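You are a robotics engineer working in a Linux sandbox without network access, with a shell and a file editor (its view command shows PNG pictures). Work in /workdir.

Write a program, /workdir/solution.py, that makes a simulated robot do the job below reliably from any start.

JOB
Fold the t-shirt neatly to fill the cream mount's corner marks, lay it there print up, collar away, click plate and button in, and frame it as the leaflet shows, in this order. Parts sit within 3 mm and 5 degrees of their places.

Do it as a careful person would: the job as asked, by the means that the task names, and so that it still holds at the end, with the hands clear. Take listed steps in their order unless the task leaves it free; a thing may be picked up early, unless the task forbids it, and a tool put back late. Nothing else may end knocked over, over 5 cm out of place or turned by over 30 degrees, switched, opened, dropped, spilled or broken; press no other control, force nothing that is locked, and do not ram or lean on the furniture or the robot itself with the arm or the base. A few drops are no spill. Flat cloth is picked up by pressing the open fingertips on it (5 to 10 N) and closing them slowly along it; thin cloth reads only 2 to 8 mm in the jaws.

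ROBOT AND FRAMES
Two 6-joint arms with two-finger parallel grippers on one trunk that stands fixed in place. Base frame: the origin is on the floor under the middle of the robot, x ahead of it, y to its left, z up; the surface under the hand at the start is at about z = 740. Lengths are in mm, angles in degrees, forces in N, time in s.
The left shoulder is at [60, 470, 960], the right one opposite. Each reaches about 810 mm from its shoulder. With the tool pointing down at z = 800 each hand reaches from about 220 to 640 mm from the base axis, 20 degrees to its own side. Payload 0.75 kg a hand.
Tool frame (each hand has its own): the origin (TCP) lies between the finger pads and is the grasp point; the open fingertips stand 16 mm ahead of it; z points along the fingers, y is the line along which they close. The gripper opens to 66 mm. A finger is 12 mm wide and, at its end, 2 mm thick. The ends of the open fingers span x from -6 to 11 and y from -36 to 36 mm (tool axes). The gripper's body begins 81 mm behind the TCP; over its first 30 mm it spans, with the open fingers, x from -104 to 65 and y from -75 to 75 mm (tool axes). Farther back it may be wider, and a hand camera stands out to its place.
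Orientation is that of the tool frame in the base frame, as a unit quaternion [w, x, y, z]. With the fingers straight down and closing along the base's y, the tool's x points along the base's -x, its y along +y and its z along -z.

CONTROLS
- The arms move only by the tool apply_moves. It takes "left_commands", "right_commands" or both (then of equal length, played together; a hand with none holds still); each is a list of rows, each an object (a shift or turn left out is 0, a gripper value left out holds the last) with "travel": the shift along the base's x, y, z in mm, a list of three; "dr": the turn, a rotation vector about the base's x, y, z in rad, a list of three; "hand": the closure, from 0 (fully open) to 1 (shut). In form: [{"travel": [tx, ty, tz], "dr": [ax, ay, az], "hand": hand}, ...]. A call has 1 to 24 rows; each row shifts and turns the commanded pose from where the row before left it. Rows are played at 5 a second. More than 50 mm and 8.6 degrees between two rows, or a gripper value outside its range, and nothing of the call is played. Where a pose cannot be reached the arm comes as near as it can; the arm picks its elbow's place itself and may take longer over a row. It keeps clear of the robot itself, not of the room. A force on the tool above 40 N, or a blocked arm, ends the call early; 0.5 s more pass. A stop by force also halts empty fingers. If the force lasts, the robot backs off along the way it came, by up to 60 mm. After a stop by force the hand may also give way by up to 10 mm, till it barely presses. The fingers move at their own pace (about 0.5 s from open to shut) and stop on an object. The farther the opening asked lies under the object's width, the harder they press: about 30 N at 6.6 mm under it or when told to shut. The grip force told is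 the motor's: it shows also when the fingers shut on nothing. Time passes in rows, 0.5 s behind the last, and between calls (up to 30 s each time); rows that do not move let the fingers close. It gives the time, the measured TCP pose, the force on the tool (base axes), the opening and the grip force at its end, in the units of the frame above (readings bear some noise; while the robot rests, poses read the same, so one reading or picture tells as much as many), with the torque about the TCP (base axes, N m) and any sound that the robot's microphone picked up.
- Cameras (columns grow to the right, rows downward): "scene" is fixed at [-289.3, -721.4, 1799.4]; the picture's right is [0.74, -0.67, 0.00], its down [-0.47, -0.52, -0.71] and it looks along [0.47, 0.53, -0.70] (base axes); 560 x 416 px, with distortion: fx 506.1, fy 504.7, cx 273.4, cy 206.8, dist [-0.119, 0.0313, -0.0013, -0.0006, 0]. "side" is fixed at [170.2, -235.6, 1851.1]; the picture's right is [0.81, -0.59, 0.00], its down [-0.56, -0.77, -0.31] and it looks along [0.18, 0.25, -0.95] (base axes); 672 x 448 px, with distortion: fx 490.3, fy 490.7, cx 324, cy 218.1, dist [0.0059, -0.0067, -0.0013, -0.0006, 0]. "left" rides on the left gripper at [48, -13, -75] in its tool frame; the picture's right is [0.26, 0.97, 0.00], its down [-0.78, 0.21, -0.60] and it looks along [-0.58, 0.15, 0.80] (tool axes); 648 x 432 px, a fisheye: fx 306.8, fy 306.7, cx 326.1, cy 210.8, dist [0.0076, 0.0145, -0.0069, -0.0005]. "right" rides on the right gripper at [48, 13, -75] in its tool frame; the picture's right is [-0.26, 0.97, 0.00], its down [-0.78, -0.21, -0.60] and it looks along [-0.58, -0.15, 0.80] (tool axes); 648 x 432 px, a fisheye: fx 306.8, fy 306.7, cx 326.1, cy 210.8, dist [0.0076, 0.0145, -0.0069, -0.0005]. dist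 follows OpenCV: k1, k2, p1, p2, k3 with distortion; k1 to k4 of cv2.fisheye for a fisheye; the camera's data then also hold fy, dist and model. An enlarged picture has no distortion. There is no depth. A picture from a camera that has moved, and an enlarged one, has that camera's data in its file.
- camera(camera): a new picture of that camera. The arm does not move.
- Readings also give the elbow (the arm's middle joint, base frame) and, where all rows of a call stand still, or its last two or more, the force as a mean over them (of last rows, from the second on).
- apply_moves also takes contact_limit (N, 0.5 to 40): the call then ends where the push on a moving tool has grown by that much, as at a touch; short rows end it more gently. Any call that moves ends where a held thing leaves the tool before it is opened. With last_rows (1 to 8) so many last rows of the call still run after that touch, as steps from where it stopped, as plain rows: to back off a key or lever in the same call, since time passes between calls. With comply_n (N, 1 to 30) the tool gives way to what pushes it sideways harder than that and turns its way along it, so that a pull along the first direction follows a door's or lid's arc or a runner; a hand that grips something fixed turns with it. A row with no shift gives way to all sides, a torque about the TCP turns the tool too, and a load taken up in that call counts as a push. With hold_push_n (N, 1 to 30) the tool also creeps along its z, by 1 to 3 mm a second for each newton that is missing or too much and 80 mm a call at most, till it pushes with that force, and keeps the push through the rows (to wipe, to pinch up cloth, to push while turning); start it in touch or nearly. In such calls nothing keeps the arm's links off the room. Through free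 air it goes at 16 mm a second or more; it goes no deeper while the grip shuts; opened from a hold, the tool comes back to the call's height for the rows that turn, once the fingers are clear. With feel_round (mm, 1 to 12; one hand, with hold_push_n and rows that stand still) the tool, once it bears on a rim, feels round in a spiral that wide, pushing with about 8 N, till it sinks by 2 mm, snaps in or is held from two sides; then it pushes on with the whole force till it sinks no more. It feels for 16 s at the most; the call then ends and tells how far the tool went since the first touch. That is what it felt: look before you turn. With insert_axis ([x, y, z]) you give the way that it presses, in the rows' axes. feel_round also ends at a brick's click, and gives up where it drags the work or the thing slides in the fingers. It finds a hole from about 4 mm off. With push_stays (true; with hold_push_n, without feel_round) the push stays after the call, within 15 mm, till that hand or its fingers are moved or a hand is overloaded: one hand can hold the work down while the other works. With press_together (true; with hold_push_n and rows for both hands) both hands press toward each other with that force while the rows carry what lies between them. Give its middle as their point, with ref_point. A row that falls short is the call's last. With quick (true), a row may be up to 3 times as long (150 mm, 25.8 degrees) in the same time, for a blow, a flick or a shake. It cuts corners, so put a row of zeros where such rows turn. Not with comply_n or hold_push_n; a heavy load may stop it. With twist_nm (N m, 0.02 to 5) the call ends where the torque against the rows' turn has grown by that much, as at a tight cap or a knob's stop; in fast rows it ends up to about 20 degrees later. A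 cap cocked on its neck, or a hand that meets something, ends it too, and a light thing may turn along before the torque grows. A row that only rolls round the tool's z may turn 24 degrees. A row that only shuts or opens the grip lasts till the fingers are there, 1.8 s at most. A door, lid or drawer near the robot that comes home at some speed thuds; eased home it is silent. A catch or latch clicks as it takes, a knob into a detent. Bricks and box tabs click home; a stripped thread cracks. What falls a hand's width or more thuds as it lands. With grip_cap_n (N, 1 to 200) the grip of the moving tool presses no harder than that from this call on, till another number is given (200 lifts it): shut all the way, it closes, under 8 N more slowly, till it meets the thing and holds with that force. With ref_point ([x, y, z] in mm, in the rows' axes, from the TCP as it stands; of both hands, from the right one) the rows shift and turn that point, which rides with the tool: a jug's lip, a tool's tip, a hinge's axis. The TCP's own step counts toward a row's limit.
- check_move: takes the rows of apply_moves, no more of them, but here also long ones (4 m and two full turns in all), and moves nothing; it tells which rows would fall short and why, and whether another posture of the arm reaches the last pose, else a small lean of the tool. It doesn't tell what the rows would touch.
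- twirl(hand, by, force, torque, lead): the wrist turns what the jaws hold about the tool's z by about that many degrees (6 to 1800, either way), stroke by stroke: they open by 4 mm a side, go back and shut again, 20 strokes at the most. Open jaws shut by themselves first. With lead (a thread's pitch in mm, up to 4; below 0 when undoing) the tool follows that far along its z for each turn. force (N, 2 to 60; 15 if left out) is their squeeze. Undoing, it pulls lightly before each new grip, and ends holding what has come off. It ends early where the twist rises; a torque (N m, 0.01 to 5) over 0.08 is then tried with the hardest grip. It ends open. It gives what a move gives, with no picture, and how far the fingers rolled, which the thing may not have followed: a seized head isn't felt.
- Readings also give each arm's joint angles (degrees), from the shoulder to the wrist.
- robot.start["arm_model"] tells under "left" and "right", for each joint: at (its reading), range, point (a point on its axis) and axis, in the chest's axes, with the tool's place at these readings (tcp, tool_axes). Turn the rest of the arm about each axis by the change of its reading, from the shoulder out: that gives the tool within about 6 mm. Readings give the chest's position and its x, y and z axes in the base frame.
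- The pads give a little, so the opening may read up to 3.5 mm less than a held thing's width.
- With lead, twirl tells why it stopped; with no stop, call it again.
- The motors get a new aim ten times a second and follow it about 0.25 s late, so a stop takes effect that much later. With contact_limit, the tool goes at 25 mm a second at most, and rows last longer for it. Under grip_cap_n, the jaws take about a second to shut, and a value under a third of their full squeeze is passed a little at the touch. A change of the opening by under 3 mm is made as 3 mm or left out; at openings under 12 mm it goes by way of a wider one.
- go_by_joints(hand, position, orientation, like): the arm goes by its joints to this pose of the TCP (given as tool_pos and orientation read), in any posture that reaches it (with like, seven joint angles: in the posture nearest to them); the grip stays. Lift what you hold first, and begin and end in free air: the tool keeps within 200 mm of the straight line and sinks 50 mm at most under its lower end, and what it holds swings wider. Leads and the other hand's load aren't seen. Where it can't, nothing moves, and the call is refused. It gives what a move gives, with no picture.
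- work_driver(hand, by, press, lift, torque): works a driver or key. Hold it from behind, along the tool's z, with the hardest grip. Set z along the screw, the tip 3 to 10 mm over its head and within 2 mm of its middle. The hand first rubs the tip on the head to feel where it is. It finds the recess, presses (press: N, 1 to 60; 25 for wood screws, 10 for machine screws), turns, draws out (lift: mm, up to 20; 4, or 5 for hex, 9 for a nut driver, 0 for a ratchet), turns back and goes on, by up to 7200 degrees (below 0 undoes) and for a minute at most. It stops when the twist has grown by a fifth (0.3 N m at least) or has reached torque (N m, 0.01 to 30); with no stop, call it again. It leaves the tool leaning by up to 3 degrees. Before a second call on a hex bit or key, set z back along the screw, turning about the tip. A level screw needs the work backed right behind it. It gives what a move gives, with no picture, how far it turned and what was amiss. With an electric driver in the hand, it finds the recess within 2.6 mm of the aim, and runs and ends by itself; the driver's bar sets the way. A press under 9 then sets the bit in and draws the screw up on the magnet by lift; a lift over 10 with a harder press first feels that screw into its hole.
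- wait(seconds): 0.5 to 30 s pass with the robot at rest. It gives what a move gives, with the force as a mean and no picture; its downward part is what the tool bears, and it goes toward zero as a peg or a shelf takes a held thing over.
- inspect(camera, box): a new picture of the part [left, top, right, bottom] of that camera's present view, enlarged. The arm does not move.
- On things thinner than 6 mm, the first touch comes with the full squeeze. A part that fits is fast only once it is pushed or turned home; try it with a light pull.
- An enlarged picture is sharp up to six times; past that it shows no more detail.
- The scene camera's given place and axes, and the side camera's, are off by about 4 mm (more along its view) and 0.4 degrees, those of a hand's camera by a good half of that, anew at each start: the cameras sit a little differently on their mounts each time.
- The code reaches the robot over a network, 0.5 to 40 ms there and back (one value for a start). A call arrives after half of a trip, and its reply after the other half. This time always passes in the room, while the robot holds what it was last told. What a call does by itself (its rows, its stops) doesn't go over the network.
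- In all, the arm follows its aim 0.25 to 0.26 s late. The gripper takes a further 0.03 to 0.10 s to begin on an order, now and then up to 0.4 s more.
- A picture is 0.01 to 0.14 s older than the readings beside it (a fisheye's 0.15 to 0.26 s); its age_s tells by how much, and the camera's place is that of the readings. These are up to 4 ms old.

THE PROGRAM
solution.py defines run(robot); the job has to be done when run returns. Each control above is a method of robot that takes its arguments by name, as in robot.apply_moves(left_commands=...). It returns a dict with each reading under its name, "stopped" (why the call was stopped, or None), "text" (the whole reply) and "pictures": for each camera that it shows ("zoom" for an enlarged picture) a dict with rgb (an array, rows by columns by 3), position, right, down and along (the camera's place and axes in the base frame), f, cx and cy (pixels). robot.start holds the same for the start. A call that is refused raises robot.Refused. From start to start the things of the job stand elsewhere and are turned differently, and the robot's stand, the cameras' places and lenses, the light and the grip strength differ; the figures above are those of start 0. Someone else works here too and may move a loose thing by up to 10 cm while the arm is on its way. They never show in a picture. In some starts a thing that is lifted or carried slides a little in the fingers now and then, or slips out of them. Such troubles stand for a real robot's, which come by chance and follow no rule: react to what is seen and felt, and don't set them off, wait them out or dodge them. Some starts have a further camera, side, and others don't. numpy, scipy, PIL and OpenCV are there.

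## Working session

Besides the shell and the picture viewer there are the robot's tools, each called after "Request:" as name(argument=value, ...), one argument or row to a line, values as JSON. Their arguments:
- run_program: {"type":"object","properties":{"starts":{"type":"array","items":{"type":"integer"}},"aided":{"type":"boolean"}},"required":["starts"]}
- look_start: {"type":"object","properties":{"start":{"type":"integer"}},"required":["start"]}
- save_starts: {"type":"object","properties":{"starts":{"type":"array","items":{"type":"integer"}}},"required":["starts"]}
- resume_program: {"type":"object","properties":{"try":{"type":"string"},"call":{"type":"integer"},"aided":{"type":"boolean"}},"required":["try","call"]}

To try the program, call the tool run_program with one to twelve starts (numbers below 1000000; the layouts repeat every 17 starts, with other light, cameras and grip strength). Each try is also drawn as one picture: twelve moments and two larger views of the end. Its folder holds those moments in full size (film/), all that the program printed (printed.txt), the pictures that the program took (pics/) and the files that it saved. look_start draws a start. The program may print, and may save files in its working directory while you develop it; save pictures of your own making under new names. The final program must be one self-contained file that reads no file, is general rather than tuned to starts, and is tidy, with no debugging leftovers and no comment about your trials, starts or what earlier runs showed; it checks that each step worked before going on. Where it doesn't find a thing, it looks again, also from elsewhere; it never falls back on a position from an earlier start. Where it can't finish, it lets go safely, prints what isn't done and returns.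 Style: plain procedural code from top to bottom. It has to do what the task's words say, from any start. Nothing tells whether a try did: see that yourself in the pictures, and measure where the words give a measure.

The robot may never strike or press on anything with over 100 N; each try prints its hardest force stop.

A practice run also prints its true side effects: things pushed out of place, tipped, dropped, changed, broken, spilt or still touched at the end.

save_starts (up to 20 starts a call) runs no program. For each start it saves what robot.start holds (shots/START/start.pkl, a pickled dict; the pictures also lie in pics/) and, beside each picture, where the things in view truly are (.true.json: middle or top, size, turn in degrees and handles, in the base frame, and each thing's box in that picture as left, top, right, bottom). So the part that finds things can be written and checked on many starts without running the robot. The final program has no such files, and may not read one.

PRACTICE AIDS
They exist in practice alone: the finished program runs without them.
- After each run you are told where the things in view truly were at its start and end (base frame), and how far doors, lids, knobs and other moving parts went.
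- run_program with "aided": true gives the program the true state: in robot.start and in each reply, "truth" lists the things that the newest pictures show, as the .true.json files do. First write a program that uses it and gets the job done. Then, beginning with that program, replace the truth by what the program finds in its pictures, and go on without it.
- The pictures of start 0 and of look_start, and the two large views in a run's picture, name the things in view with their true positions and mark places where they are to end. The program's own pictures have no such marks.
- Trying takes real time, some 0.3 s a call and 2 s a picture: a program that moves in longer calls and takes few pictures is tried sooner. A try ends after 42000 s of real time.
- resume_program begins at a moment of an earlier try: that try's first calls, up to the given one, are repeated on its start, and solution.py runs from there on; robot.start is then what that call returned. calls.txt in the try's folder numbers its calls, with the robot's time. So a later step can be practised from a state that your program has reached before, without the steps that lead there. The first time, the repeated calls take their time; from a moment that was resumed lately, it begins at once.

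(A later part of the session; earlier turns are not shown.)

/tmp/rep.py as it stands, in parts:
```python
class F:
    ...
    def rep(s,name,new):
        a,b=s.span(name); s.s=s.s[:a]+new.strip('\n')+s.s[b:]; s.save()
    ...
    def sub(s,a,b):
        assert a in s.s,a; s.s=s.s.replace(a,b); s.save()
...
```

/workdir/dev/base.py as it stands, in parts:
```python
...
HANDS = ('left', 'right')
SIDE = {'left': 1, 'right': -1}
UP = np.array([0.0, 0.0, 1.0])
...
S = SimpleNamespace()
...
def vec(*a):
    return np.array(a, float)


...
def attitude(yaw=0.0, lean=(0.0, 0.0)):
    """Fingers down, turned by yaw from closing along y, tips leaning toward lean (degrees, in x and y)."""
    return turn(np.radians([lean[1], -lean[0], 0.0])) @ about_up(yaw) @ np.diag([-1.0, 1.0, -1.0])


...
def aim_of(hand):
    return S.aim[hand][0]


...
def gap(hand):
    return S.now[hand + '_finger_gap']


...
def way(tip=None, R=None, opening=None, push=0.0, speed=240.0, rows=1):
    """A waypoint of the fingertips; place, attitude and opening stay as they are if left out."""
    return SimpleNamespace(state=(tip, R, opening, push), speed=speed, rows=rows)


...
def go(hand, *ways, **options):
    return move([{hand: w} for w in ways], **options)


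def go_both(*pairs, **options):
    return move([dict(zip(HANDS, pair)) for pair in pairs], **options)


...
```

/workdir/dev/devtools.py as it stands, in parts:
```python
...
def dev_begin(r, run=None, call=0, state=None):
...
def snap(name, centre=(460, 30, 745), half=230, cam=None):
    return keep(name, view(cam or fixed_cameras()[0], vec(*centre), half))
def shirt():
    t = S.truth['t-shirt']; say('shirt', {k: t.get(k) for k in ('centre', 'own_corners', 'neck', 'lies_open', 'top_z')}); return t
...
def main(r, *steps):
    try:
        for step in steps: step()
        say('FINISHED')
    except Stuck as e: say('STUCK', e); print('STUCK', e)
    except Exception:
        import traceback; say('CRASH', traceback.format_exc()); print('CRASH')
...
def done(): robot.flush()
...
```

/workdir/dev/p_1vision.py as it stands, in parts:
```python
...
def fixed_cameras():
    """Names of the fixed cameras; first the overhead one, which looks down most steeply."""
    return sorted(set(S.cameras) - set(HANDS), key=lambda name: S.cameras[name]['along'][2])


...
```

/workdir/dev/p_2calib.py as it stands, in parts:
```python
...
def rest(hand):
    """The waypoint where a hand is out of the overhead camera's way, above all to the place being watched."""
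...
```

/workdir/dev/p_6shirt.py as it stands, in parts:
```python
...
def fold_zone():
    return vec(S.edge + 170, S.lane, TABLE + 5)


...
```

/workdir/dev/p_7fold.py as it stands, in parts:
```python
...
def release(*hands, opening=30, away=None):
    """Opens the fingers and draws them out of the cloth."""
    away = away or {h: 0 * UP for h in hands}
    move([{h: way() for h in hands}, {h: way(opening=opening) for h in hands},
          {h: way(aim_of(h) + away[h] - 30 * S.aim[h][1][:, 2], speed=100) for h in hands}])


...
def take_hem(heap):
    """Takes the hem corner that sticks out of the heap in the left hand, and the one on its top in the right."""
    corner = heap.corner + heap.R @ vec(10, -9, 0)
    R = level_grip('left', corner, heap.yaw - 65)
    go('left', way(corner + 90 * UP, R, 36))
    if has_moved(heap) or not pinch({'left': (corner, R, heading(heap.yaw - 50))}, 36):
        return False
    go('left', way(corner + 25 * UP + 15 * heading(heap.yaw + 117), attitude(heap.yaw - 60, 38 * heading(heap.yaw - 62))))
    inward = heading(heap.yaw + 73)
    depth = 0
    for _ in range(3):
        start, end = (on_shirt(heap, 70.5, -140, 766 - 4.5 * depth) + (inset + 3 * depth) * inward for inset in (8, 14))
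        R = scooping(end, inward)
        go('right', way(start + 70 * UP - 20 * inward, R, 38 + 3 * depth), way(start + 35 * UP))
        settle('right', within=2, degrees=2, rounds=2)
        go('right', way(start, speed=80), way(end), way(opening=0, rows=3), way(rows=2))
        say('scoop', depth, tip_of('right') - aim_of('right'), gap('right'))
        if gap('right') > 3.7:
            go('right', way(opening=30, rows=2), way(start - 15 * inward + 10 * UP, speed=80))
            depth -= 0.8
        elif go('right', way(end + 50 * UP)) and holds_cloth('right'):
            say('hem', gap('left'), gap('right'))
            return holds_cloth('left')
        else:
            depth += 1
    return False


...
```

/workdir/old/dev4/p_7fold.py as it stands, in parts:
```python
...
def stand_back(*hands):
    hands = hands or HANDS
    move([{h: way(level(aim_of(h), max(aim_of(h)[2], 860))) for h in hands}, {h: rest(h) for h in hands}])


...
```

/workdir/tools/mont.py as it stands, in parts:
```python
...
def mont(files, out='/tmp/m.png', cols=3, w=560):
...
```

View /tmp/m.png

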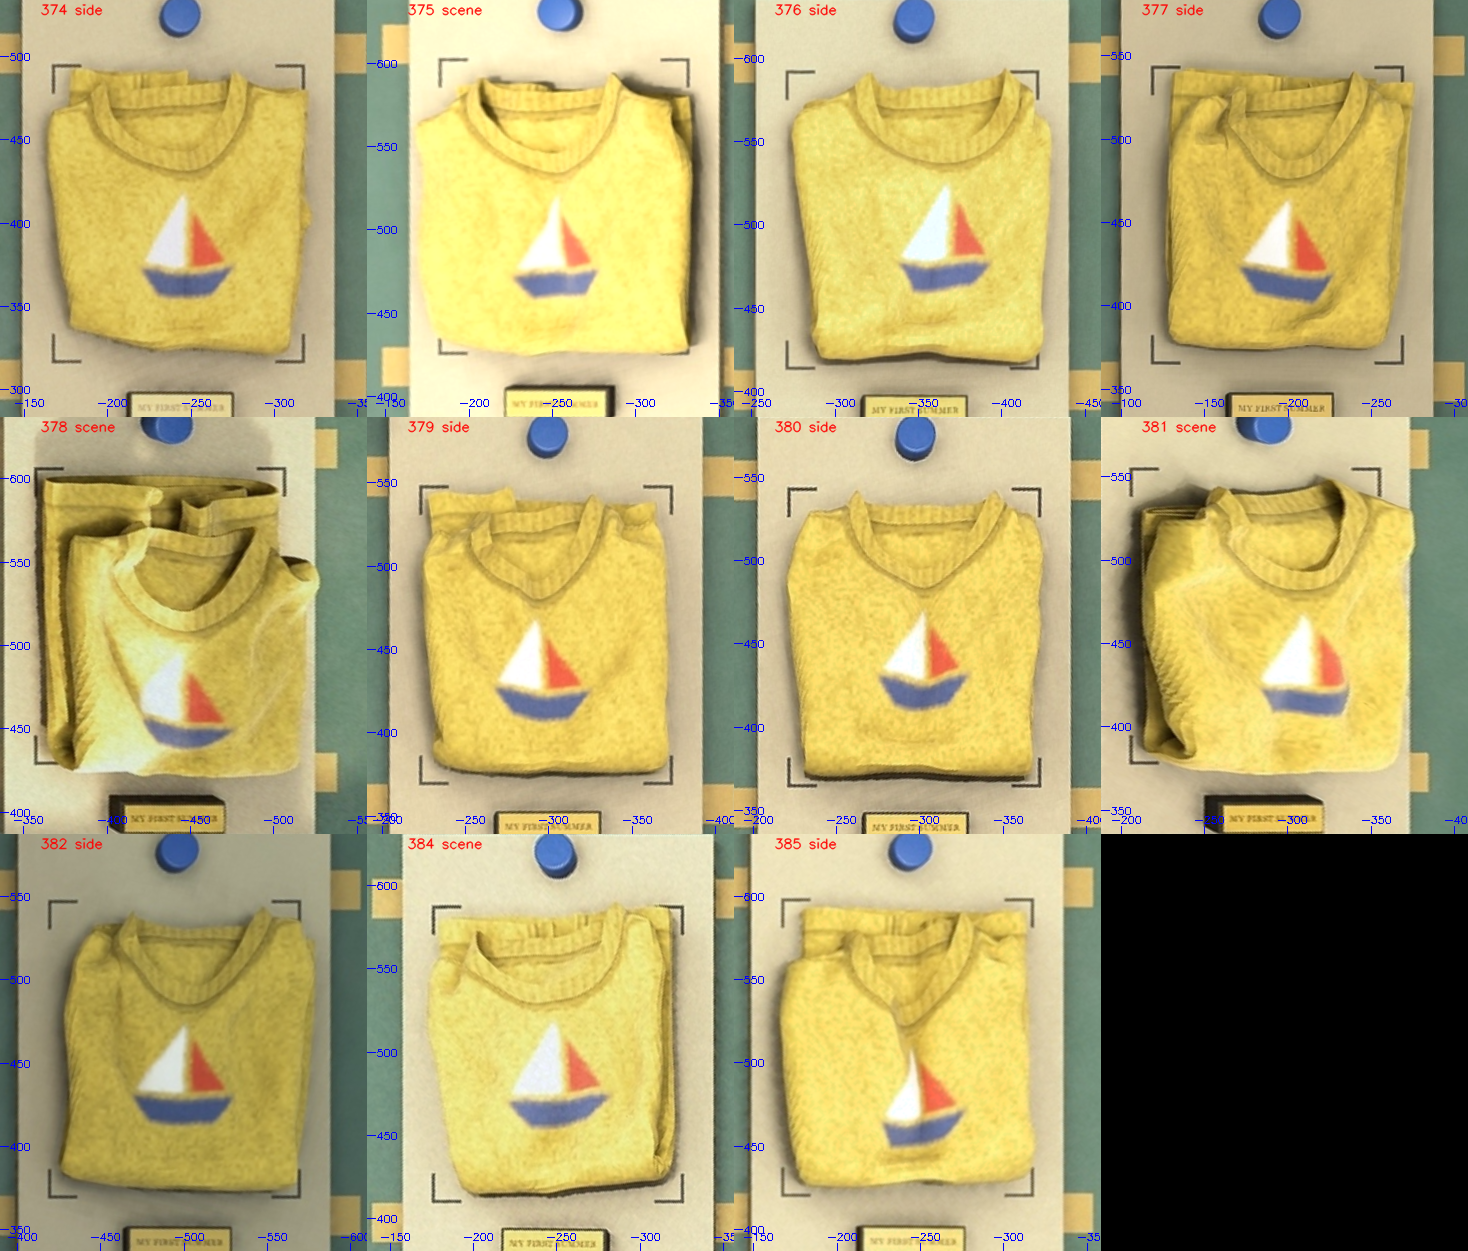

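```bash
cd /workdir; W=260 tools/l 60 383 | sed -n '60,140p' | grep -v "^#.*camera\|inspect" | tail -n 45; ls runs/060_start383 runs/060_start383/film; cat dev/an.py
```

```text
part plate [ -37.4 -254.4 6.1] 1 176 TRUE tilt 0 err [-0.3 -0.4 -1.4]
#53 {right: 10} real 4.0/185 t=70.9 | r [168, -640, 1041] e[-2.3, -0.3, 1.0] F[0, 0, -4] g45.6
#55 {right: 11} real 6.4/192 t=73.7 | r [279, -375, 818] e[-1.1, -0.4, -0.1] F[-6, -5, 2] g45.6
#56 wait {seconds: 0.5} real 2.6/195 t=74.8 | l [180, 647, 1046] e[1.2, 3.4, 3.2] F[0, -1, 0] g65.9 | r [279, -375, 818] e[-0.8, -0.3, -0.0] F[-5, -4, 2] g45.6
costs 1.96 3.66
part button [-224.3 -132.9 6.5] 0 0 TRUE tilt 0 err [-0.3 -0.9 -1. ]
#59 {right: 9} real 4.9/204 t=77.4 | r [171, -641, 1038] e[0.9, -0.6, -2.2] F[-3, 4, -5] g45.6
#61 {left: 2, right: 2} real 2.4/207 t=78.4 | l [171, 641, 1039] e[1.3, 1.0, -0.7] F[1, 5, 5] g65.9 | r [170, -640, 1041] e[0.4, 0.5, 0.5] F[-1, 4, -5] g45.6
heap [466.8 -31.7 745. ] 73.8 [-2.3 -4.3 -5. ] [167.5 -0.7 -5. ] [1.2 3.6]
#63 {left: 17} real 8.6/217 t=82.6 | l [482, -26, 829] e[-0.0, 2.3, -0.9] F[-13, 15, 0] g37.8
moved 0
#65 {left: 3} real 6.5/225 t=83.9 | l [487, -33, 756] e[-0.1, -1.2, -1.6] F[2, -3, 4] g37.8
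#66 {left: 10} real 50.2/275 t=86.4 | l [485, -33, 743] e[-1.9, -0.2, -1.3] F[-3, 3, 3] g3.0
pinch [(left, ([486.7, -32.3, 744. ]), ([-1.9, -0.2, -1.3]), 3, 3.0)]
#67 {left: 2} real 26.9/302 t=87.4 | l [497, -29, 756] e[3.2, -0.6, -2.2] F[0, -1, -6] g2.9
#68 {left: 9} real 67.0/369 t=89.7 | l [464, -31, 766] e[-2.6, -0.3, 0.9] F[2, -2, 3] g2.9
#69 {right: 19} real 120.8/490 t=94.2 | r [609, 4, 797] e[-5.5, 3.0, -4.1] F[-1, 1, 4] g39.7
#70 {right: 1} real 18.1/508 t=94.9 | r [620, -2, 803] e[5.3, -3.6, 2.0] F[-12, -7, 2] g39.7
#71 {right: 1} real 18.7/527 t=95.7 | r [611, 2, 796] e[-3.0, 0.8, -5.0] F[18, 11, -7] g39.7
#72 {right: 9} real 391.3/918 t=108.3 | r [610, 6, 771] e[0.6, 1.1, 5.3] F[-3, -3, 3] g4.5
scoop 0 [0.6 1.1 5.3] 4.5
#73 {right: 4} real 163.6/1082 t=114.7 | r [630, -9, 777] e[3.7, -2.1, 1.2] F[-7, -3, 4] g30.6
#74 {right: 5} real 43.2/1125 t=116.3 | r [612, 4, 801] e[-3.7, 4.0, -3.2] F[2, 2, 2] g36.5
#75 {right: 1} real 20.8/1146 t=117.1 | r [618, -4, 800] e[1.6, -4.0, -5.0] F[-3, -2, -4] g36.5
#76 {right: 1} real 17.1/1163 t=117.8 | r [616, 1, 805] e[-0.4, 1.2, 0.1] F[19, 12, -5] g36.5
#77 {right: 9} real 159.6/1322 t=125.6 | r [611, 6, 777] e[-0.3, 3.0, 7.6] F[-3, -2, 2] g3.4
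scoop -0.8 [-0.3 3. 7.6] 3.4
#78 {right: 2} real 20.7/1343 t=126.6 | r [614, 0, 817] e[2.4, -2.9, -2.7] F[5, 3, -7] g3.4
hem 2.9 3.4
caught (([-1.5, 2.8, -0.9]), ([ 42.5, 16.8, -30.9]), ([-2.8, 1.4, -0.2]))
CLOSE 8 row 2
#80 {left: 24, right: 24} real 166.9/1512 t=132.1 | l [411, 116, 842] e[113.3, -5.7, 89.6] F[1, -1, 3] g2.9 | r [410, -119, 842] e[112.1, 2.6, 90.4] F[1, 3, 4] g3.4
#81 {left: 5, right: 5} real 55.4/1568 t=133.6 | l [297, 119, 755] e[-1.3, -3.2, 3.2] F[2, -3, 3] g2.9 | r [297, -120, 756] e[-1.1, 1.8, 3.6] F[1, 2, 4] g3.4
#82 {left: 4, right: 4} real 157.4/1725 t=139.8 | l [300, 125, 779] e[1.7, 2.7, -3.1] F[-1, 0, -5] g23.8 | r [299, -125, 778] e[0.7, -2.8, -4.5] F[-1, 0, -6] g24.3
#83 {left: 15, right: 15} real 18.9/1744 t=143.4 | l [169, 636, 1040] e[-0.6, -3.8, 0.1] F[-2, -5, -5] g23.8 | r [170, -640, 1042] e[0.1, -0.2, 2.0] F[-2, 4, -5] g24.3
flat [230. -90.5 745. ] 30.4 59051 [ 26.5 73.3 101.4] [[-22, 111, 145, 69, 35], [130, 122, 126, 94, 60]]
#86 {left: 3} real 3.1/1750 t=144.8 | l [169, 642, 1040] e[-0.7, 2.3, 0.1] F[-2, -5, -5] g35.8
#87 {right: 3} real 2.6/1753 t=145.9 | r [169, -640, 1039] e[-0.6, -0.3, -1.1] F[0, -2, 4] g36.5
#88 {left: 2, right: 2} real 2.6/1755 t=146.9 | l [171, 639, 1039] e[1.0, -1.0, -1.1] F[2, 6, 4] g35.8 | r [170, -640, 1039] e[-0.4, 0.3, -0.6] F[-2, 1, -5] g36.5
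FINISHED
Not done: fold the shirt, lay it on the mount, click the plate in, click the button in, set the frame (the shirt does not lie flat).
runs/060_start383:
calls.txt
film
film.png
log.txt
pics
printed.txt
shots
solution.py
state
v_026_findframe.png
v_032_sightpart.png
v_042_sightheld.png
v_052_sightpart.png
v_058_sightpart.png
v_060_findheap.png
v_062_findheap.png
v_064_hasmoved.png
v_079_held.png
v_084_findlaid.png
v_085_findlaid2.png

runs/060_start383/film:
00_0s.png
01_12s.png
02_25s.png
03_35s.png
04_47s.png
05_59s.png
06_71s.png
07_83s.png
08_95s.png
09_115s.png
10_134s.png
11_147s.png
import sys, pickle, glob, os, json, numpy as np, cv2
sys.path[:0]=['/workdir/dev','/workdir/tools']
np.set_printoptions(precision=1, suppress=True, linewidth=200)
from mont import mont
for f in ['/workdir/dev/base.py']+sorted(glob.glob('/workdir/dev/p_*.py')): exec(compile(open(f).read(),f,'exec'))
def shot(run,n):
    d=pickle.load(open(f'/workdir/runs/{run}/shots/{n}.pkl','rb'))
    c=d['cam']; c['rgb']=np.ascontiguousarray(cv2.imdecode(c['rgb'],1)[:,:,::-1]); c['_now']=d['now']; c['_name']=d['name']; c['_zoom']=d['zoom']; c['_truth']=d['truth']
    if 'S' in d:
        vars(S).update(d['S']); S.now=d['now']
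        if 'tint' not in d['S']: S.tint=tints(run)
        if run.startswith('030'): recal(run)
        c=corrected(d['name'],c)
    return c
def ortho_(c,x0,x1,y0,y1,z,res=1.0):
    X,Y=np.meshgrid(np.arange(x1,x0,-res),np.arange(y1,y0,-res),indexing='ij')
    uv=project(c,np.stack([X,Y,X*0+z],-1)).astype(np.float32)
    return cv2.remap(c['rgb'],uv[...,0],uv[...,1],cv2.INTER_LINEAR)
def bgr(a): return np.ascontiguousarray(a[:,:,::-1])
def truth_of(s):
    th={}
    for f in glob.glob(f'/workdir/shots/{s%17}/pics/*.true.json'):
        for t in json.load(open(f))['things']: th[t['name'].split()[-1]]=t
    return th
def say(*a): print(*a)
def edges(shirt): return [[round(side_edge(shirt, s, side)) for s in (15, 100, 180, 255, 310)] for side in (1, -1)]
def grid(im,x1,y1,res,step=50,col=(255,0,0)):
    im=im.copy()
    for x in range(int(x1//step)*step,int(x1-im.shape[0]*res),-step):
        r=int((x1-x)/res); cv2.line(im,(0,r),(8,r),col,1); cv2.putText(im,str(x),(9,r+4),0,.35,col,1)
    for y in range(int(y1//step)*step,int(y1-im.shape[1]*res),-step):
        c=int((y1-y)/res); cv2.line(im,(c,im.shape[0]-8),(c,im.shape[0]),col,1); cv2.putText(im,str(y),(c-10,im.shape[0]-11),0,.35,col,1)
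    return im
def named(run,pat):
    return [int(os.path.basename(f).split('_')[1]) for f in sorted(glob.glob(f'/workdir/runs/{run}/v_*{pat}*.png'))]
def runs_of(n): return [os.path.basename(d) for d in sorted(glob.glob('/workdir/runs/%03d_*'%n),key=lambda d:int(d.split('start')[1]))]

def recal(run):
    s,S.mount=pickle.load(open(f'/workdir/runs/{run}/sight.pkl','rb')); S.arm_error={h:np.zeros(9) for h in HANDS}; S.lens_error={}; S.sent={}; S.aim={}; S.push={}; S.reading={}; S.sense={h:np.zeros(6) for h in HANDS}
    solve_errors([(n,int(p is not None),np.c_[E,np.eye(len(x),3)*(p is not None)] if n in HANDS else E,x-(0 if len(x)==6 else vec(0,0,1.2)),C) for n,p,E,x,C in s])
def named_shot(run,pat): return shot(run,named(run,pat)[0])
def named(run,pat):
    return [int(os.path.basename(f).split('_')[1].split('.')[0]) for f in sorted(glob.glob(f'/workdir/runs/{run}/v_*_{pat}.png'))]
def plan_view(c,x0,x1,y0,y1,res,z=745,label=''):
    im=cv2.resize(bgr(ortho_(c,x0,x1,y0,y1,z,res/2)),None,fx=.5,fy=.5,interpolation=cv2.INTER_AREA)
    im=grid(im,x1,y1,res,200 if res>2.5 else 100 if res>1 else 50); cv2.putText(im,label,(40,14),0,.45,(0,0,255),1,cv2.LINE_AA); return im
def angles(hand, p, R):
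    e, w, spare = posture(hand, p, R); az = bearing(hand, w); o = heading(az)
    up = np.degrees(np.arctan2((e - shoulder(hand)) @ o, (e - shoulder(hand))[2])); fore = np.arctan2((w - e) @ o, (w - e)[2])
    roll, pitch, spin = Rotation.from_matrix((about_up(az) @ turn([0, fore, 0])).T @ R).as_euler('ZYZ', degrees=True)
    return vec(az, up - ELBOW_SET, np.degrees(fore) - up + ELBOW_SET, roll, pitch, spin)
COL=[(200,0,0),(0,0,220),(0,150,0),(200,0,200),(0,160,200),(200,160,0),(0,0,0),(120,120,120),(90,0,120),(0,90,255),(120,60,0),(0,200,120)]
def scatter(x,y,c,xr=None,yr=None,title='',w=260,h=220):
    xr=xr or (min(x),max(x)+1e-9); yr=yr or (min(y),max(y)+1e-9); im=np.full((h,w,3),255,np.uint8)
    X=lambda v:int(5+(v-xr[0])/(xr[1]-xr[0])*(w-10)); Y=lambda v:int(h-5-(v-yr[0])/(yr[1]-yr[0])*(h-10))
    for v in np.arange(np.ceil(yr[0]),yr[1]+.01,max(1,round((yr[1]-yr[0])/6))): cv2.line(im,(0,Y(v)),(w,Y(v)),(220,220,220)); cv2.putText(im,'%g'%v,(0,Y(v)),0,.3,(0,0,0))
    cv2.line(im,(X(0),0),(X(0),h),(220,220,220))
    for a,b,k in zip(x,y,c): cv2.circle(im,(X(a),Y(b)),1,COL[int(k)%12],-1)
    cv2.putText(im,'%s x %.0f..%.0f'%(title,*xr),(25,12),0,.4,(0,0,0)); cv2.rectangle(im,(0,0),(w-1,h-1),(0,0,0)); return im

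_T={}
def start_cam(run,name):
    f=f'/workdir/runs/{run}/pics/000_{name}.png'; c=json.load(open(f[:-4]+'.json')); c={k:(np.array(v) if isinstance(v,list) else v) for k,v in c.items()}; c['rgb']=bgr(cv2.imread(f)); return c
def tints(run):
    if run not in _T: _T[run]={n:tint_of(start_cam(run,n)) for n in ('side','scene','left','right')}
    return _T[run]
MT={0:(410,-247),1:(510,-248),2:(510,-348),3:(460,-198),4:(510,-448),5:(460,-298),6:(460,-298),7:(460,-298),8:(460,-498),9:(510,-248),10:(510,-248),11:(510,-248),12:(460,-198),13:(460,-298),14:(560,-398),15:(460,-298),16:(510,-248)}
def named(run,pat):
    return sorted(int(os.path.basename(f).split('_')[1].split('.')[0]) for p in (pat,pat+'2') for f in glob.glob(f'/workdir/runs/{run}/v_*_{p}.png'))
```

```bash
cd /workdir; python3 - <<'E'
exec(open('/workdir/dev/an.py').read())
run='060_start383'
ims=[cv2.imread(f'runs/{run}/{n}.png') for n in ('v_079_held','film/09_115s','film/10_134s','v_084_findlaid')]
print([i.shape for i in ims])
mont(ims,cols=2,w=760)
E
cat runs/060_start383/calls.txt | sed -n '76,90p'; grep -h "^caught" runs/05[0-9]*/log.txt runs/060*/log.txt | sed 's/array//g; s/  */ /g' | tail -n 50
```

```text
[(448, 672, 3), (400, 640, 3), (400, 640, 3), (448, 672, 3)]
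76 117.8 s apply_moves
77 125.6 s apply_moves
78 126.6 s apply_moves
79 126.6 s inspect
80 132.1 s apply_moves
81 133.6 s apply_moves
82 139.8 s apply_moves
83 143.4 s apply_moves
84 143.4 s inspect
85 143.5 s inspect
86 144.8 s apply_moves
87 145.9 s apply_moves
88 146.9 s apply_moves
caught (([-13.9, -10.7, -2.1]), ([22.1, -4.7, -9.1]), ([ -2.5, 4.1, -17.6]))
caught (([-6.6, -4.6, -0.2]), ([ 49.4, -2.6, -67.2]), ([-10.6, 6. , -7.2]))
caught (([-1.9, -5.7, 2.7]), ([ 55.1, 7.3, -66.3]), ([-7.7, 4. , -8. ]))
caught (([-5.9, -2.2, -1.2]), ([ 45.1, 16.8, -69.2]), ([-4. , -1. , -2.8]))
caught (([-6.2, -6.8, 1.6]), ([ 49.8, -1.8, -67.4]), ([-14.9, 6.2, -3.2]))
caught (([-3.1, -6.4, 1.9]), ([ 52.9, 4.6, -65.1]), ([-10.4, 1.9, -8.4]))
caught (([-8.5, -3.5, 0.7]), ([ 51.5, 10.5, -64.3]), ([-11.6, 2.1, -8.2]))
caught (([-3.7, -5.4, 4.4]), ([ 55.3, 5.6, -67.6]), ([-12. , -0.6, -7.4]))
caught (([-8.9, -8.7, -1.8]), ([ 45.1, 4.3, -67.8]), ([-14.3, 6.5, -18.7]))
caught (([-2.3, -3.3, 2. ]), ([ 54.7, -9.3, -68. ]), ([-9.2, 5.6, -8.9]))
caught (([-3.5, -1.9, 1.8]), ([ 50.5, 9.1, -65.2]), ([-14. , 1.7, -8.1]))
caught (([-5.3, -7.6, -2.3]), ([ 45.7, 9.4, -68.3]), ([-8.7, -0. , -4.4]))
caught (([-2.1, 6. , 2.3]), ([ 28.9, 41. , -24.7]), ([-9.9, 1.3, -4.6]))
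caught (([-1.3, -8. , 3.5]), ([ 50.7, 9. , -68.5]), ([-3.9, -3. , -1.6]))
caught (([-3.9, -3.4, 1.1]), ([ 47.1, -0.4, -67.9]), ([-14.5, 5.9, -4.6]))
caught (([-4.9, -5.9, -4.6]), ([ 43.1, 20.1, -64.6]), ([-10.4, -3. , -7.4]))
caught (([-3.9, -4.8, 0. ]), ([ 48.1, 8.2, -67. ]), ([-7.5, 0.8, -6.6]))
caught (([ -2.8, -9.2, -13.1]), ([ 50.2, -1.2, -77.1]), ([-9.9, 1.2, -8.2]))
caught (([-9.9, -5.3, -3.7]), ([ 44.1, 11.7, -60.7]), ([-6.7, 3.1, -3.3]))
caught (([-1.5, -7.3, 6.7]), ([ 52.5, 5.7, -68.3]), ([-12. , -0.6, -3. ]))
caught (([-5.6, -8.1, 2.5]), ([ 51.4, -8.1, -72.5]), ([-11.6, 4.4, -8.2]))
caught (([-14.5, 0.3, -15.1]), ([ 16.5, -11.7, -62.1]), ([-13.7, 2.7, -7.2]))
caught (([-5.7, -6. , -0.8]), ([ 51.3, -3. , -63.8]), ([-11. , 5.7, -2. ]))
caught (([-1.7, -3.5, 3.9]), ([ 51.3, 8.5, -66.1]), ([-10.7, 1.5, -8.8]))
caught (([-2.5, -3.7, 0.6]), ([ 52.5, 16.3, -69.4]), ([-9.7, 0.4, -3.2]))
caught (([-8.8, -3.2, 2.6]), ([ 40.2, 19.8, -60.4]), ([-12.2, 1.4, -2.9]))
caught (([ -8.3, -10.7, 1.6]), ([ 43.7, 11.3, -67.4]), ([-6.8, -7.1, -6.4]))
caught (([2.2, 1.6, 0.9]), ([ 55.2, 5.6, -70.1]), ([-12.9, 3.6, -3.6]))
caught (([-7.2, -2.6, -0.4]), ([ 38.8, 19.4, -58.4]), ([-11.7, 2.9, -7.7]))
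caught (([-1.5, 2.8, -0.9]), ([ 42.5, 16.8, -30.9]), ([-2.8, 1.4, -0.2]))
caught (([-5.1, -6.6, -1.8]), ([ 51.9, 2.4, -64.8]), ([-6.8, 1.4, -8.6]))
caught (([-7.3, -2.4, 1.1]), ([ 48.7, 11.6, -64.9]), ([-13.8, 1.7, -2. ]))
```

View /tmp/m.png

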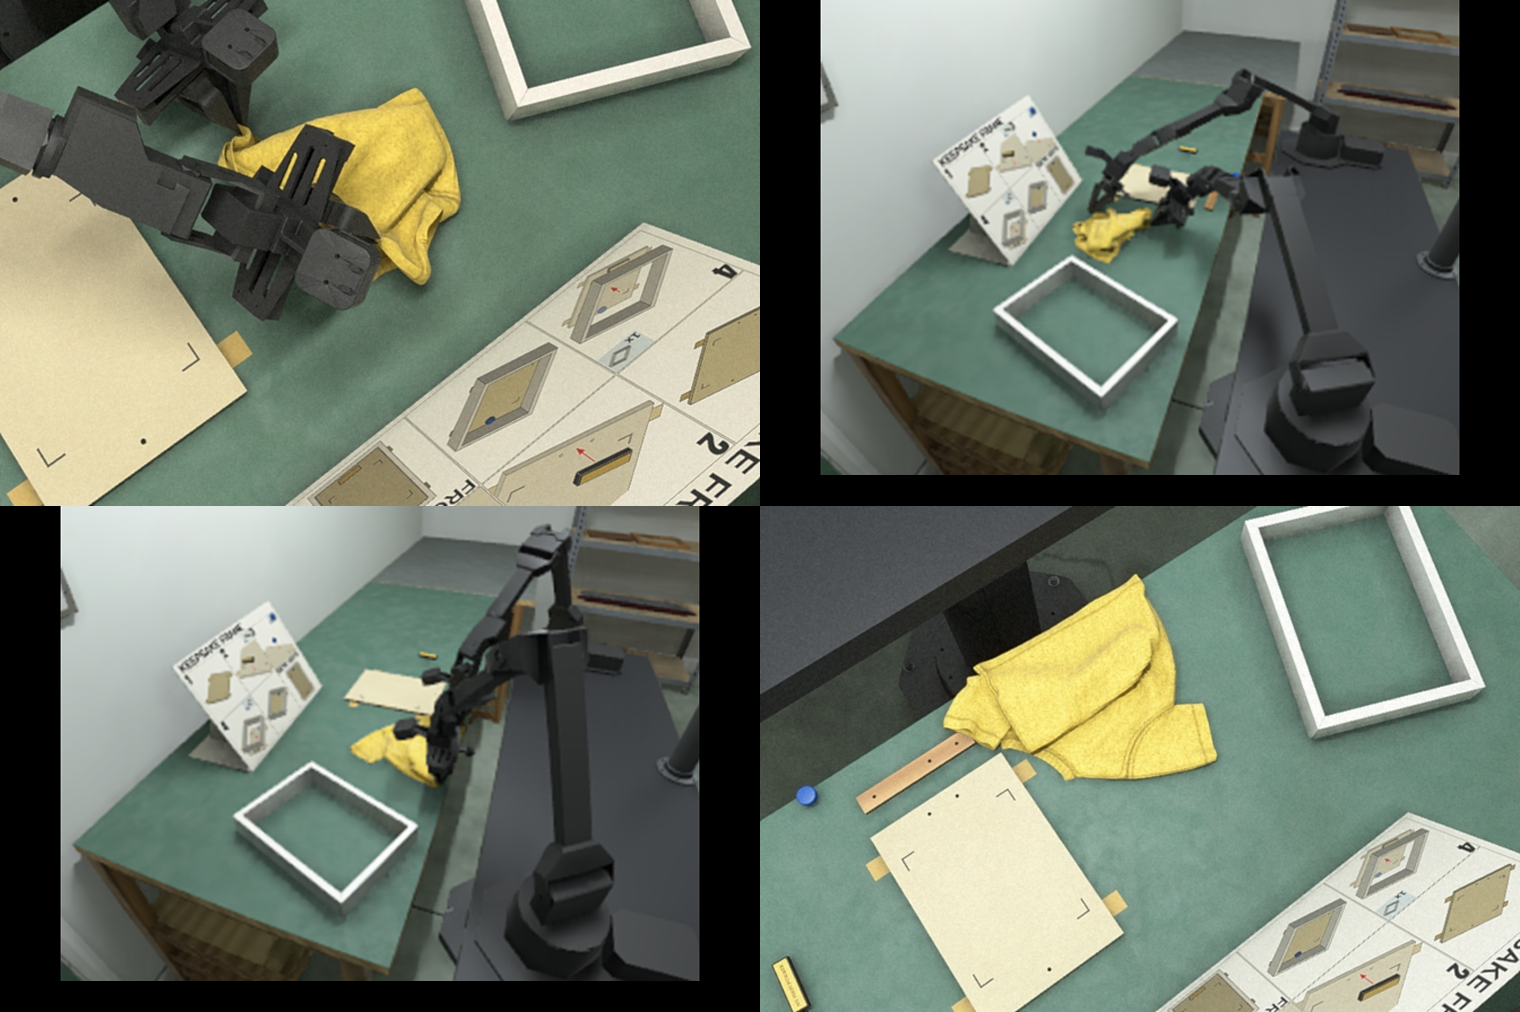

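```bash
cd /workdir; python3 - <<'E'
import glob,re,os
for d in sorted(glob.glob('runs/0[456][0-9]_*')):
    try: t=open(d+'/log.txt').read()
    except: continue
    sc=re.findall(r'^scoop (\S+) \[(.*?)\] (\S+)',t,re.M)
    if not sc or int(d[5:8])<47: continue
    c=re.search(r'^caught \(array\(\[(.*?)\]\), array\(\[(.*?)\]\)',t,re.M)
    f=re.search(r'^flat \[.*?\] \S+ (\d+) \[(.*?)\]',t,re.M)
    h=re.search(r'^hem (\S+) (\S+)',t,re.M)
    s=int(d.split('start')[1].split('_')[0])
    print(d[5:8],s,'L%d'%(s%17),[(a,round(float(b.split()[2])),g) for a,b,g in sc], h and h[2], c and round(float(c[2].split(',')[2])), f and ' '.join(f[2].split()[1:]))
E
```

```text
049 323 L0 [('0', 4, '2.1')] 2.1 -68 4.5 10.1
049 324 L1 [('0', 14, '2.6')] 2.6 -65 5.3 10.
049 325 L2 [('0', 7, '2.0')] 2.0 -65 6. 14.3
049 326 L3 [('0', 5, '2.9')] 2.9 -68 7.4 17.7
049 327 L4 [('0', -2, '1.7')] 1.7 -70 5.7 16.1
049 328 L5 [('0', 3, '2.3')] 2.3 -66 5.3 15.1
049 331 L8 [('0', 4, '2.1')] 2.1 -60 5.9 12.9
049 332 L9 [('0', 12, '3.7')] 3.7 -59 9.5 27.3
049 335 L12 [('0', 5, '2.3')] 2.3 -69 5.8 10.2
049 336 L13 [('0', 2, '1.9')] 1.9 -70 5.2 8.7
049 337 L14 [('0', 2, '1.7')] 1.7 -67 5.7 10.7
049 338 L15 [('0', 6, '2.0')] 2.0 -68 4.8 11.6
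050 340 L0 [('0', 4, '0.0'), ('1', 3, '0.0'), ('2', -1, '0.0'), ('3', -2, '1.4')] 1.4 -9 83.3 112.7
050 342 L2 [('0', 4, '2.2')] 2.2 -67 5.3 10.7
050 343 L3 [('0', 6, '2.7')] 2.7 -66 7. 14.6
050 346 L6 [('0', -1, '2.5')] 2.5 -69 5. 12.5
050 347 L7 [('0', 8, '2.0')] 2.0 -67 5.7 15.8
050 350 L10 [('0', 4, '2.2')] 2.2 -65 8.5 18.
050 351 L11 [('0', 6, '2.7')] 2.7 -64 5.3 11.2
050 352 L12 [('0', 7, '2.7')] 2.7 -68 4.3 9.2
050 353 L13 [('0', 4, '2.1')] 2.1 -68 5.4 16.2
058 357 L0 [('0', 4, '3.0')] 3.0 -68 4.9 10.7
058 358 L1 [('0', 9, '3.1')] 3.1 -65 7.2 16.3
058 361 L4 [('0', 6, '2.0')] 2.0 -68 7.7 15.
058 362 L5 [('0', -2, '2.6')] 2.4 -25 7.7 34.8
058 363 L6 [('0', -1, '2.7')] 2.7 -68 7.4 13.9
058 364 L7 [('0', 5, '2.2')] 2.2 -68 6.3 16.4
058 365 L8 [('0', 0, '1.3')] 1.3 -65 6.3 12.1
058 368 L11 [('0', 2, '2.5')] 2.5 -67 5.1 11.1
058 369 L12 [('0', 2, '3.8'), ('-0.8', 8, '0.0'), ('0.19999999999999996', -2, '4.7'), ('0', -1, '4.3'), ('-0.8', 0, '4.0'), ('-1.6', 0, '2.9')] 2.7 -77 7.4 16.2
058 371 L14 [('0', 10, '2.3')] 2.3 -61 7.4 13.7
058 373 L16 [('0', 5, '2.2')] 2.2 -68 6.2 13.5
060 374 L0 [('0', 2, '2.8')] 2.8 -72 6.4 10.8
060 375 L1 [('0', 1, '4.6'), ('-0.8', 5, '3.4')] 3.4 -62 10.9 28.3
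060 376 L2 [('0', 5, '2.2')] 2.2 -64 6.8 15.2
060 377 L3 [('0', 1, '2.9')] 2.9 -66 6.3 10.5
060 378 L4 [('0', -2, '2.7')] 2.7 -69 6.1 14.6
060 379 L5 [('0', 6, '2.1')] 2.1 -60 8.9 15.7
060 380 L6 [('0', 6, '1.9')] 1.9 -67 5.3 15.7
060 381 L7 [('0', 3, '1.9')] 1.9 -70 6.1 22.5
060 382 L8 [('0', 3, '2.1')] 2.1 -58 6.5 13.
060 383 L9 [('0', 5, '4.5'), ('-0.8', 8, '3.4')] 3.4 -31 73.3 101.4
060 384 L10 [('0', 2, '2.0')] 2.0 -65 7.4 14.3
060 385 L11 [('0', 8, '2.7')] 2.7 -65 6.1 13.9
```

```bash
cd /workdir; grep -h -o "STOP .*" runs/0[3-6]*/log.txt | sed -E 's/[0-9.]+/N/g' | sort | uniq -c | sort -rn | head; python3 - <<'E'
import glob,re,os
for d in sorted(glob.glob('runs/0[3-6][0-9]_*')):
    try: L=open(d+'/log.txt').read().split('\n')
    except: continue
    for i,l in enumerate(L):
        if 'STOP' in l and re.search('left the|slip|lost',l.split('STOP')[1]):
            prev=[x.split()[0] for x in L[max(0,i-12):i] if x and x[0]!='#' and not x.startswith(('UNREACH','CLOSE'))]
            print(d[5:], l.split()[0], re.search(r't=\S+',l)[0], prev[-3:], l.split('STOP')[1][:60])
E
```

```text
     28 STOP stopped in row N (right hand): the force on the tool passed its limit at N N (the readings are from after the stop); the commanded pose is now the measured one
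     11 STOP stopped in row N (right hand): the held thing left the tool; the commanded pose is now the measured one
      5 STOP stopped in row N (left hand): the held thing left the tool; the commanded pose is now the measured one
      4 STOP stopped in row N (left hand): the force on the tool passed its limit at N N (the readings are from after the stop); the commanded pose is now the measured one
      3 STOP stopped in row N (left hand): the arm was blocked (hand on the other arm); the commanded pose is now the measured one
      1 STOP stopped in row N (right hand): the force on the tool passed its limit at N N (the readings are from after the stop) (hand on the other arm); the commanded pose is now the measured one
      1 STOP stopped in row N (right hand): it sank and bears again, or is held from two sides; the commanded pose is now the measured one
034_start239 #67 t=94.3 ['hem', 'flat']  stopped in row 7 (left hand): the held thing left the tool;
034_start241 #30 t=38.3 ['frame']  stopped in row 5 (left hand): the held thing left the tool;
038_start274 #120 t=178.7 ['pinch', 'edges']  stopped in row 7 (left hand): the held thing left the tool;
045_start292 #94 t=143.6 ['pinch']  stopped in row 13 (right hand): the held thing left the too
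045_start301 #218 t=275.0 ['try']  stopped in row 4 (right hand): the held thing left the tool
046_start309 #100 t=137.8 ['part', 'down']  stopped in row 1 (right hand): the held thing left the tool
046_start310 #455 t=577.0 ['held', 'hole', 'try']  stopped in row 2 (right hand): the held thing left the tool
046_start320 #329 t=452.5 ['down', 'held']  stopped in row 4 (right hand): the held thing left the tool
048_start321 #121 t=158.9 ['costs', 'part', 'down']  stopped in row 3 (right hand): the held thing left the tool
049_start327 #26 t=38.2 ['frame']  stopped in row 7 (left hand): the held thing left the tool;
049_start331 #151 t=228.9 ['edges']  stopped in row 2 (right hand): the held thing left the tool
049_start335 #201 t=303.3 ['costs', 'part', 'down']  stopped in row 4 (right hand): the held thing left the tool
058_start373 #222 t=330.2 ['side']  stopped in row 12 (right hand): the held thing left the too
060_start374 #101 t=166.5 ['pinch', 'edges', 'pinch']  stopped in row 2 (left hand): the held thing left the tool;
060_start374 #371 t=522.2 ['try', 'try', 'try']  stopped in row 5 (right hand): the held thing left the tool
060_start382 #343 t=351.2 ['costs', 'part', 'heap']  stopped in row 7 (right hand): the held thing left the tool
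```

```bash
cd /workdir; python3 - <<'E'
exec(open('/workdir/tools/rep.py').read())
f=F('p_7fold.py'); f.sub("if gap('right') > 3.7:","if gap('right') > 3.25:")
E
cat tools/rep.py; grep -n "^caught" -B3 runs/060_start377/log.txt | cut -c1-200; grep -n "^caught" -A6 runs/060_start377/log.txt | cut -c1-200; ls runs/060_start377/*held*
tools/b <<'E'
def run(r):
    dev_begin(r,'060_start377',int(sorted(glob.glob('/workdir/runs/060_start377/v_*_held.png'))[0].split('v_')[-1][:3]))
    def both(x, z, width=122, lean=20, speed=240):
        return [way(vec(S.edge + x, S.lane + SIDE[h] * width, z), attitude(0, (lean, -SIDE[h] * lean)), speed=speed) for h in HANDS]
    def f():
        S.watched = fold_zone()
        go_both(both(147, 950, 90), both(177, 1130))
        go('right', way(opening=30, rows=2), way(rows=3))
        go('right', rest('right'))
        go('left', way(vec(S.edge+200, S.lane+0, 1150), attitude(0,(20,-20))), way(rows=4))
        for cam in fixed_cameras(): snap('hang'+cam, aim_of('left')-180*UP, 260, cam)
        shirt()
        go('left', way(vec(S.edge+280, S.lane-60, 1090)), way(vec(S.edge+200, S.lane+20, 950), attitude(0,(12,-12))), way(vec(S.edge+120, S.lane+75, 840), attitude(0,(4,-4))), way(vec(S.edge+30, S.lane+122, 765), attitude(0)), way(vec(S.edge+12, S.lane+130, 752), speed=60))
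        release('left', opening=24); stand_back('left')
        snap('laid', fold_zone(), 260); shirt()
    main(r,f); done()
E
```

```text
class F:
    def __init__(s,p): s.p='/workdir/dev/'+p; s.s=open(s.p).read()
    def span(s,name):
        a=s.s.index('\ndef %s('%name)+1; b=s.s.find('\n\n\n',a); return a,(len(s.s)-1 if b<0 else b)
    def rep(s,name,new):
        a,b=s.span(name); s.s=s.s[:a]+new.strip('\n')+s.s[b:]; s.save()
    def cut(s,name):
        a,b=s.span(name); s.s=s.s[:a-3]+s.s[b:]; s.save()
    def sub(s,a,b):
        assert a in s.s,a; s.s=s.s.replace(a,b); s.save()
    def save(s): open(s.p,'w').write(s.s)
88-#75 apply_moves {'right_commands': 2} real 28.9/710 t=106.5 | r [508, 84, 811] e[-1.2, -0.6, -4.9] F[2, 3, -6] g2.9
89-hem 2.5 2.9
90-#76 inspect {'camera': 'side', 'box': [244, 94, 419, 260]} real 1.5/711
91:caught (array([-1.7, -3.5,  3.9]), array([ 51.3,   8.5, -66.1]), array([-10.7,   1.5,  -8.8]))
91:caught (array([-1.7, -3.5,  3.9]), array([ 51.3,   8.5, -66.1]), array([-10.7,   1.5,  -8.8]))
92-#77 apply_moves {'left_commands': 24, 'right_commands': 24} real 156.2/868 t=112.0 | l [363, 162, 816] e[81.3, -2.7, 63.8] F[0, -2, 2] g2.5 | r [363, -77, 819] e[80.7, 3.1, 67.3] F[4, 4, 1] g2.1
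93-#78 apply_moves {'left_commands': 4, 'right_commands': 4} real 36.2/904 t=113.3 | l [282, 163, 753] e[0.2, -1.6, 1.3] F[1, -2, 3] g2.5 | r [283, -77, 759] e[1.2, 2.9, 6.6] F[2, 2, 3] g2.1
94-#79 apply_moves {'left_commands': 4, 'right_commands': 4} real 33.0/937 t=114.9 | l [284, 167, 782] e[1.7, 3.0, -0.2] F[1, -1, -6] g23.5 | r [281, -83, 777] e[-0.7, -3.4, -4.7] F[-2, 0, -5] g24.1
95-#80 apply_moves {'left_commands': 16, 'right_commands': 16} real 8.3/945 t=118.7 | l [169, 641, 1040] e[-0.6, 0.6, 0.4] F[-2, -4, -5] g23.5 | r [172, -641, 1043] e[2.3, -0.7, 3.0] F[-2, 5, -6] g24.
96-#81 inspect {'camera': 'side', 'box': [220, 98, 492, 357]} real 1.1/946
97-flat [257.6  43.2 745. ] 0.7 88044 [ 1.8  6.3 10.5] [[125, 127, 129, 156, 132], [128, 132, 131, 151, 123]]
runs/060_start377/v_042_sightheld.png
runs/060_start377/v_076_held.png
runs/060_start377/v_138_sightheld.png
runs/060_start377/v_142_sightheld.png
runs/060_start377/v_191_sightheld.png
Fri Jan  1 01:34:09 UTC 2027
```

Request:
resume_program(
  try="060_start377",
  call=76,
  aided=true,
)

```text
start 377: the program ran to its end; ended at 125 s after 10 calls; force stops 0; side effects: none; picture: runs/061_start377/film.png
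truly, at the start (base frame, mm): yellow baby t-shirt middle [463.0, 123.0, 763.0], its own corners (two of the hem, then the upper outer ends) [[519.0, 74.0, 775.0], [367.0, 72.0, 742.0], [449.0, 218.0, 741.0], [538.0, 91.0, 767.0]], the middle of its top edge [529.0, 78.0, 742.0], 25% lying open; open box frame middle [541.0, 405.0, 764.0], turned -4.0 degrees; keepsake plate middle [396.0, -79.0, 749.0], turned 90.0 degrees; keepsake button middle [275.0, -337.0, 748.0], turned -88.0 degrees; peg holder middle [283.0, -203.0, 744.0], turned -90.0 degrees
truly, at the end (base frame, mm): yellow baby t-shirt middle [452.0, 73.0, 753.0], its own corners (two of the hem, then the upper outer ends) [[435.0, 22.0, 746.0], [268.0, 178.0, 744.0], [543.0, 118.0, 748.0], [527.0, -30.0, 741.0]], the middle of its top edge [531.0, 50.0, 754.0], 55% lying open; open box frame middle [541.0, 405.0, 764.0], turned -4.0 degrees; keepsake plate middle [420.0, -453.0, 748.0], turned 3.0 degrees; keepsake button middle [275.0, -337.0, 748.0], turned -88.0 degrees
```

```bash
cd /workdir; ls runs/061_start377/; grep -v "^#" runs/061_start377/log.txt | cut -c1-330; python3 - <<'E'
exec(open('/workdir/dev/an.py').read())
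run='061_start377'
ims=[cv2.imread(f) for f in sorted(glob.glob(f'runs/{run}/v_*.png'))]+[cv2.imread(sorted(glob.glob(f'runs/{run}/film/*.png'))[5])]
mont(ims,cols=2,w=700)
E
```

```text
calls.txt
film
film.png
log.txt
pics
printed.txt
shots
solution.py
state
v_081_hangside.png
v_082_hangscene.png
v_086_laid.png
shirt {'centre': [492.0, 45.0, 937.0], 'own_corners': [[446.0, 40.0, 920.0], [460.0, 47.0, 1144.0], [525.0, 79.0, 901.0], [545.0, -2.0, 763.0]], 'neck': [491.0, 105.0, 825.0], 'lies_open': 0.16, 'top_z': 1161.0}
shirt {'centre': [452.0, 73.0, 753.0], 'own_corners': [[435.0, 22.0, 746.0], [268.0, 178.0, 744.0], [543.0, 118.0, 748.0], [527.0, -30.0, 741.0]], 'neck': [531.0, 50.0, 754.0], 'lies_open': 0.55, 'top_z': 785.0}
FINISHED
```

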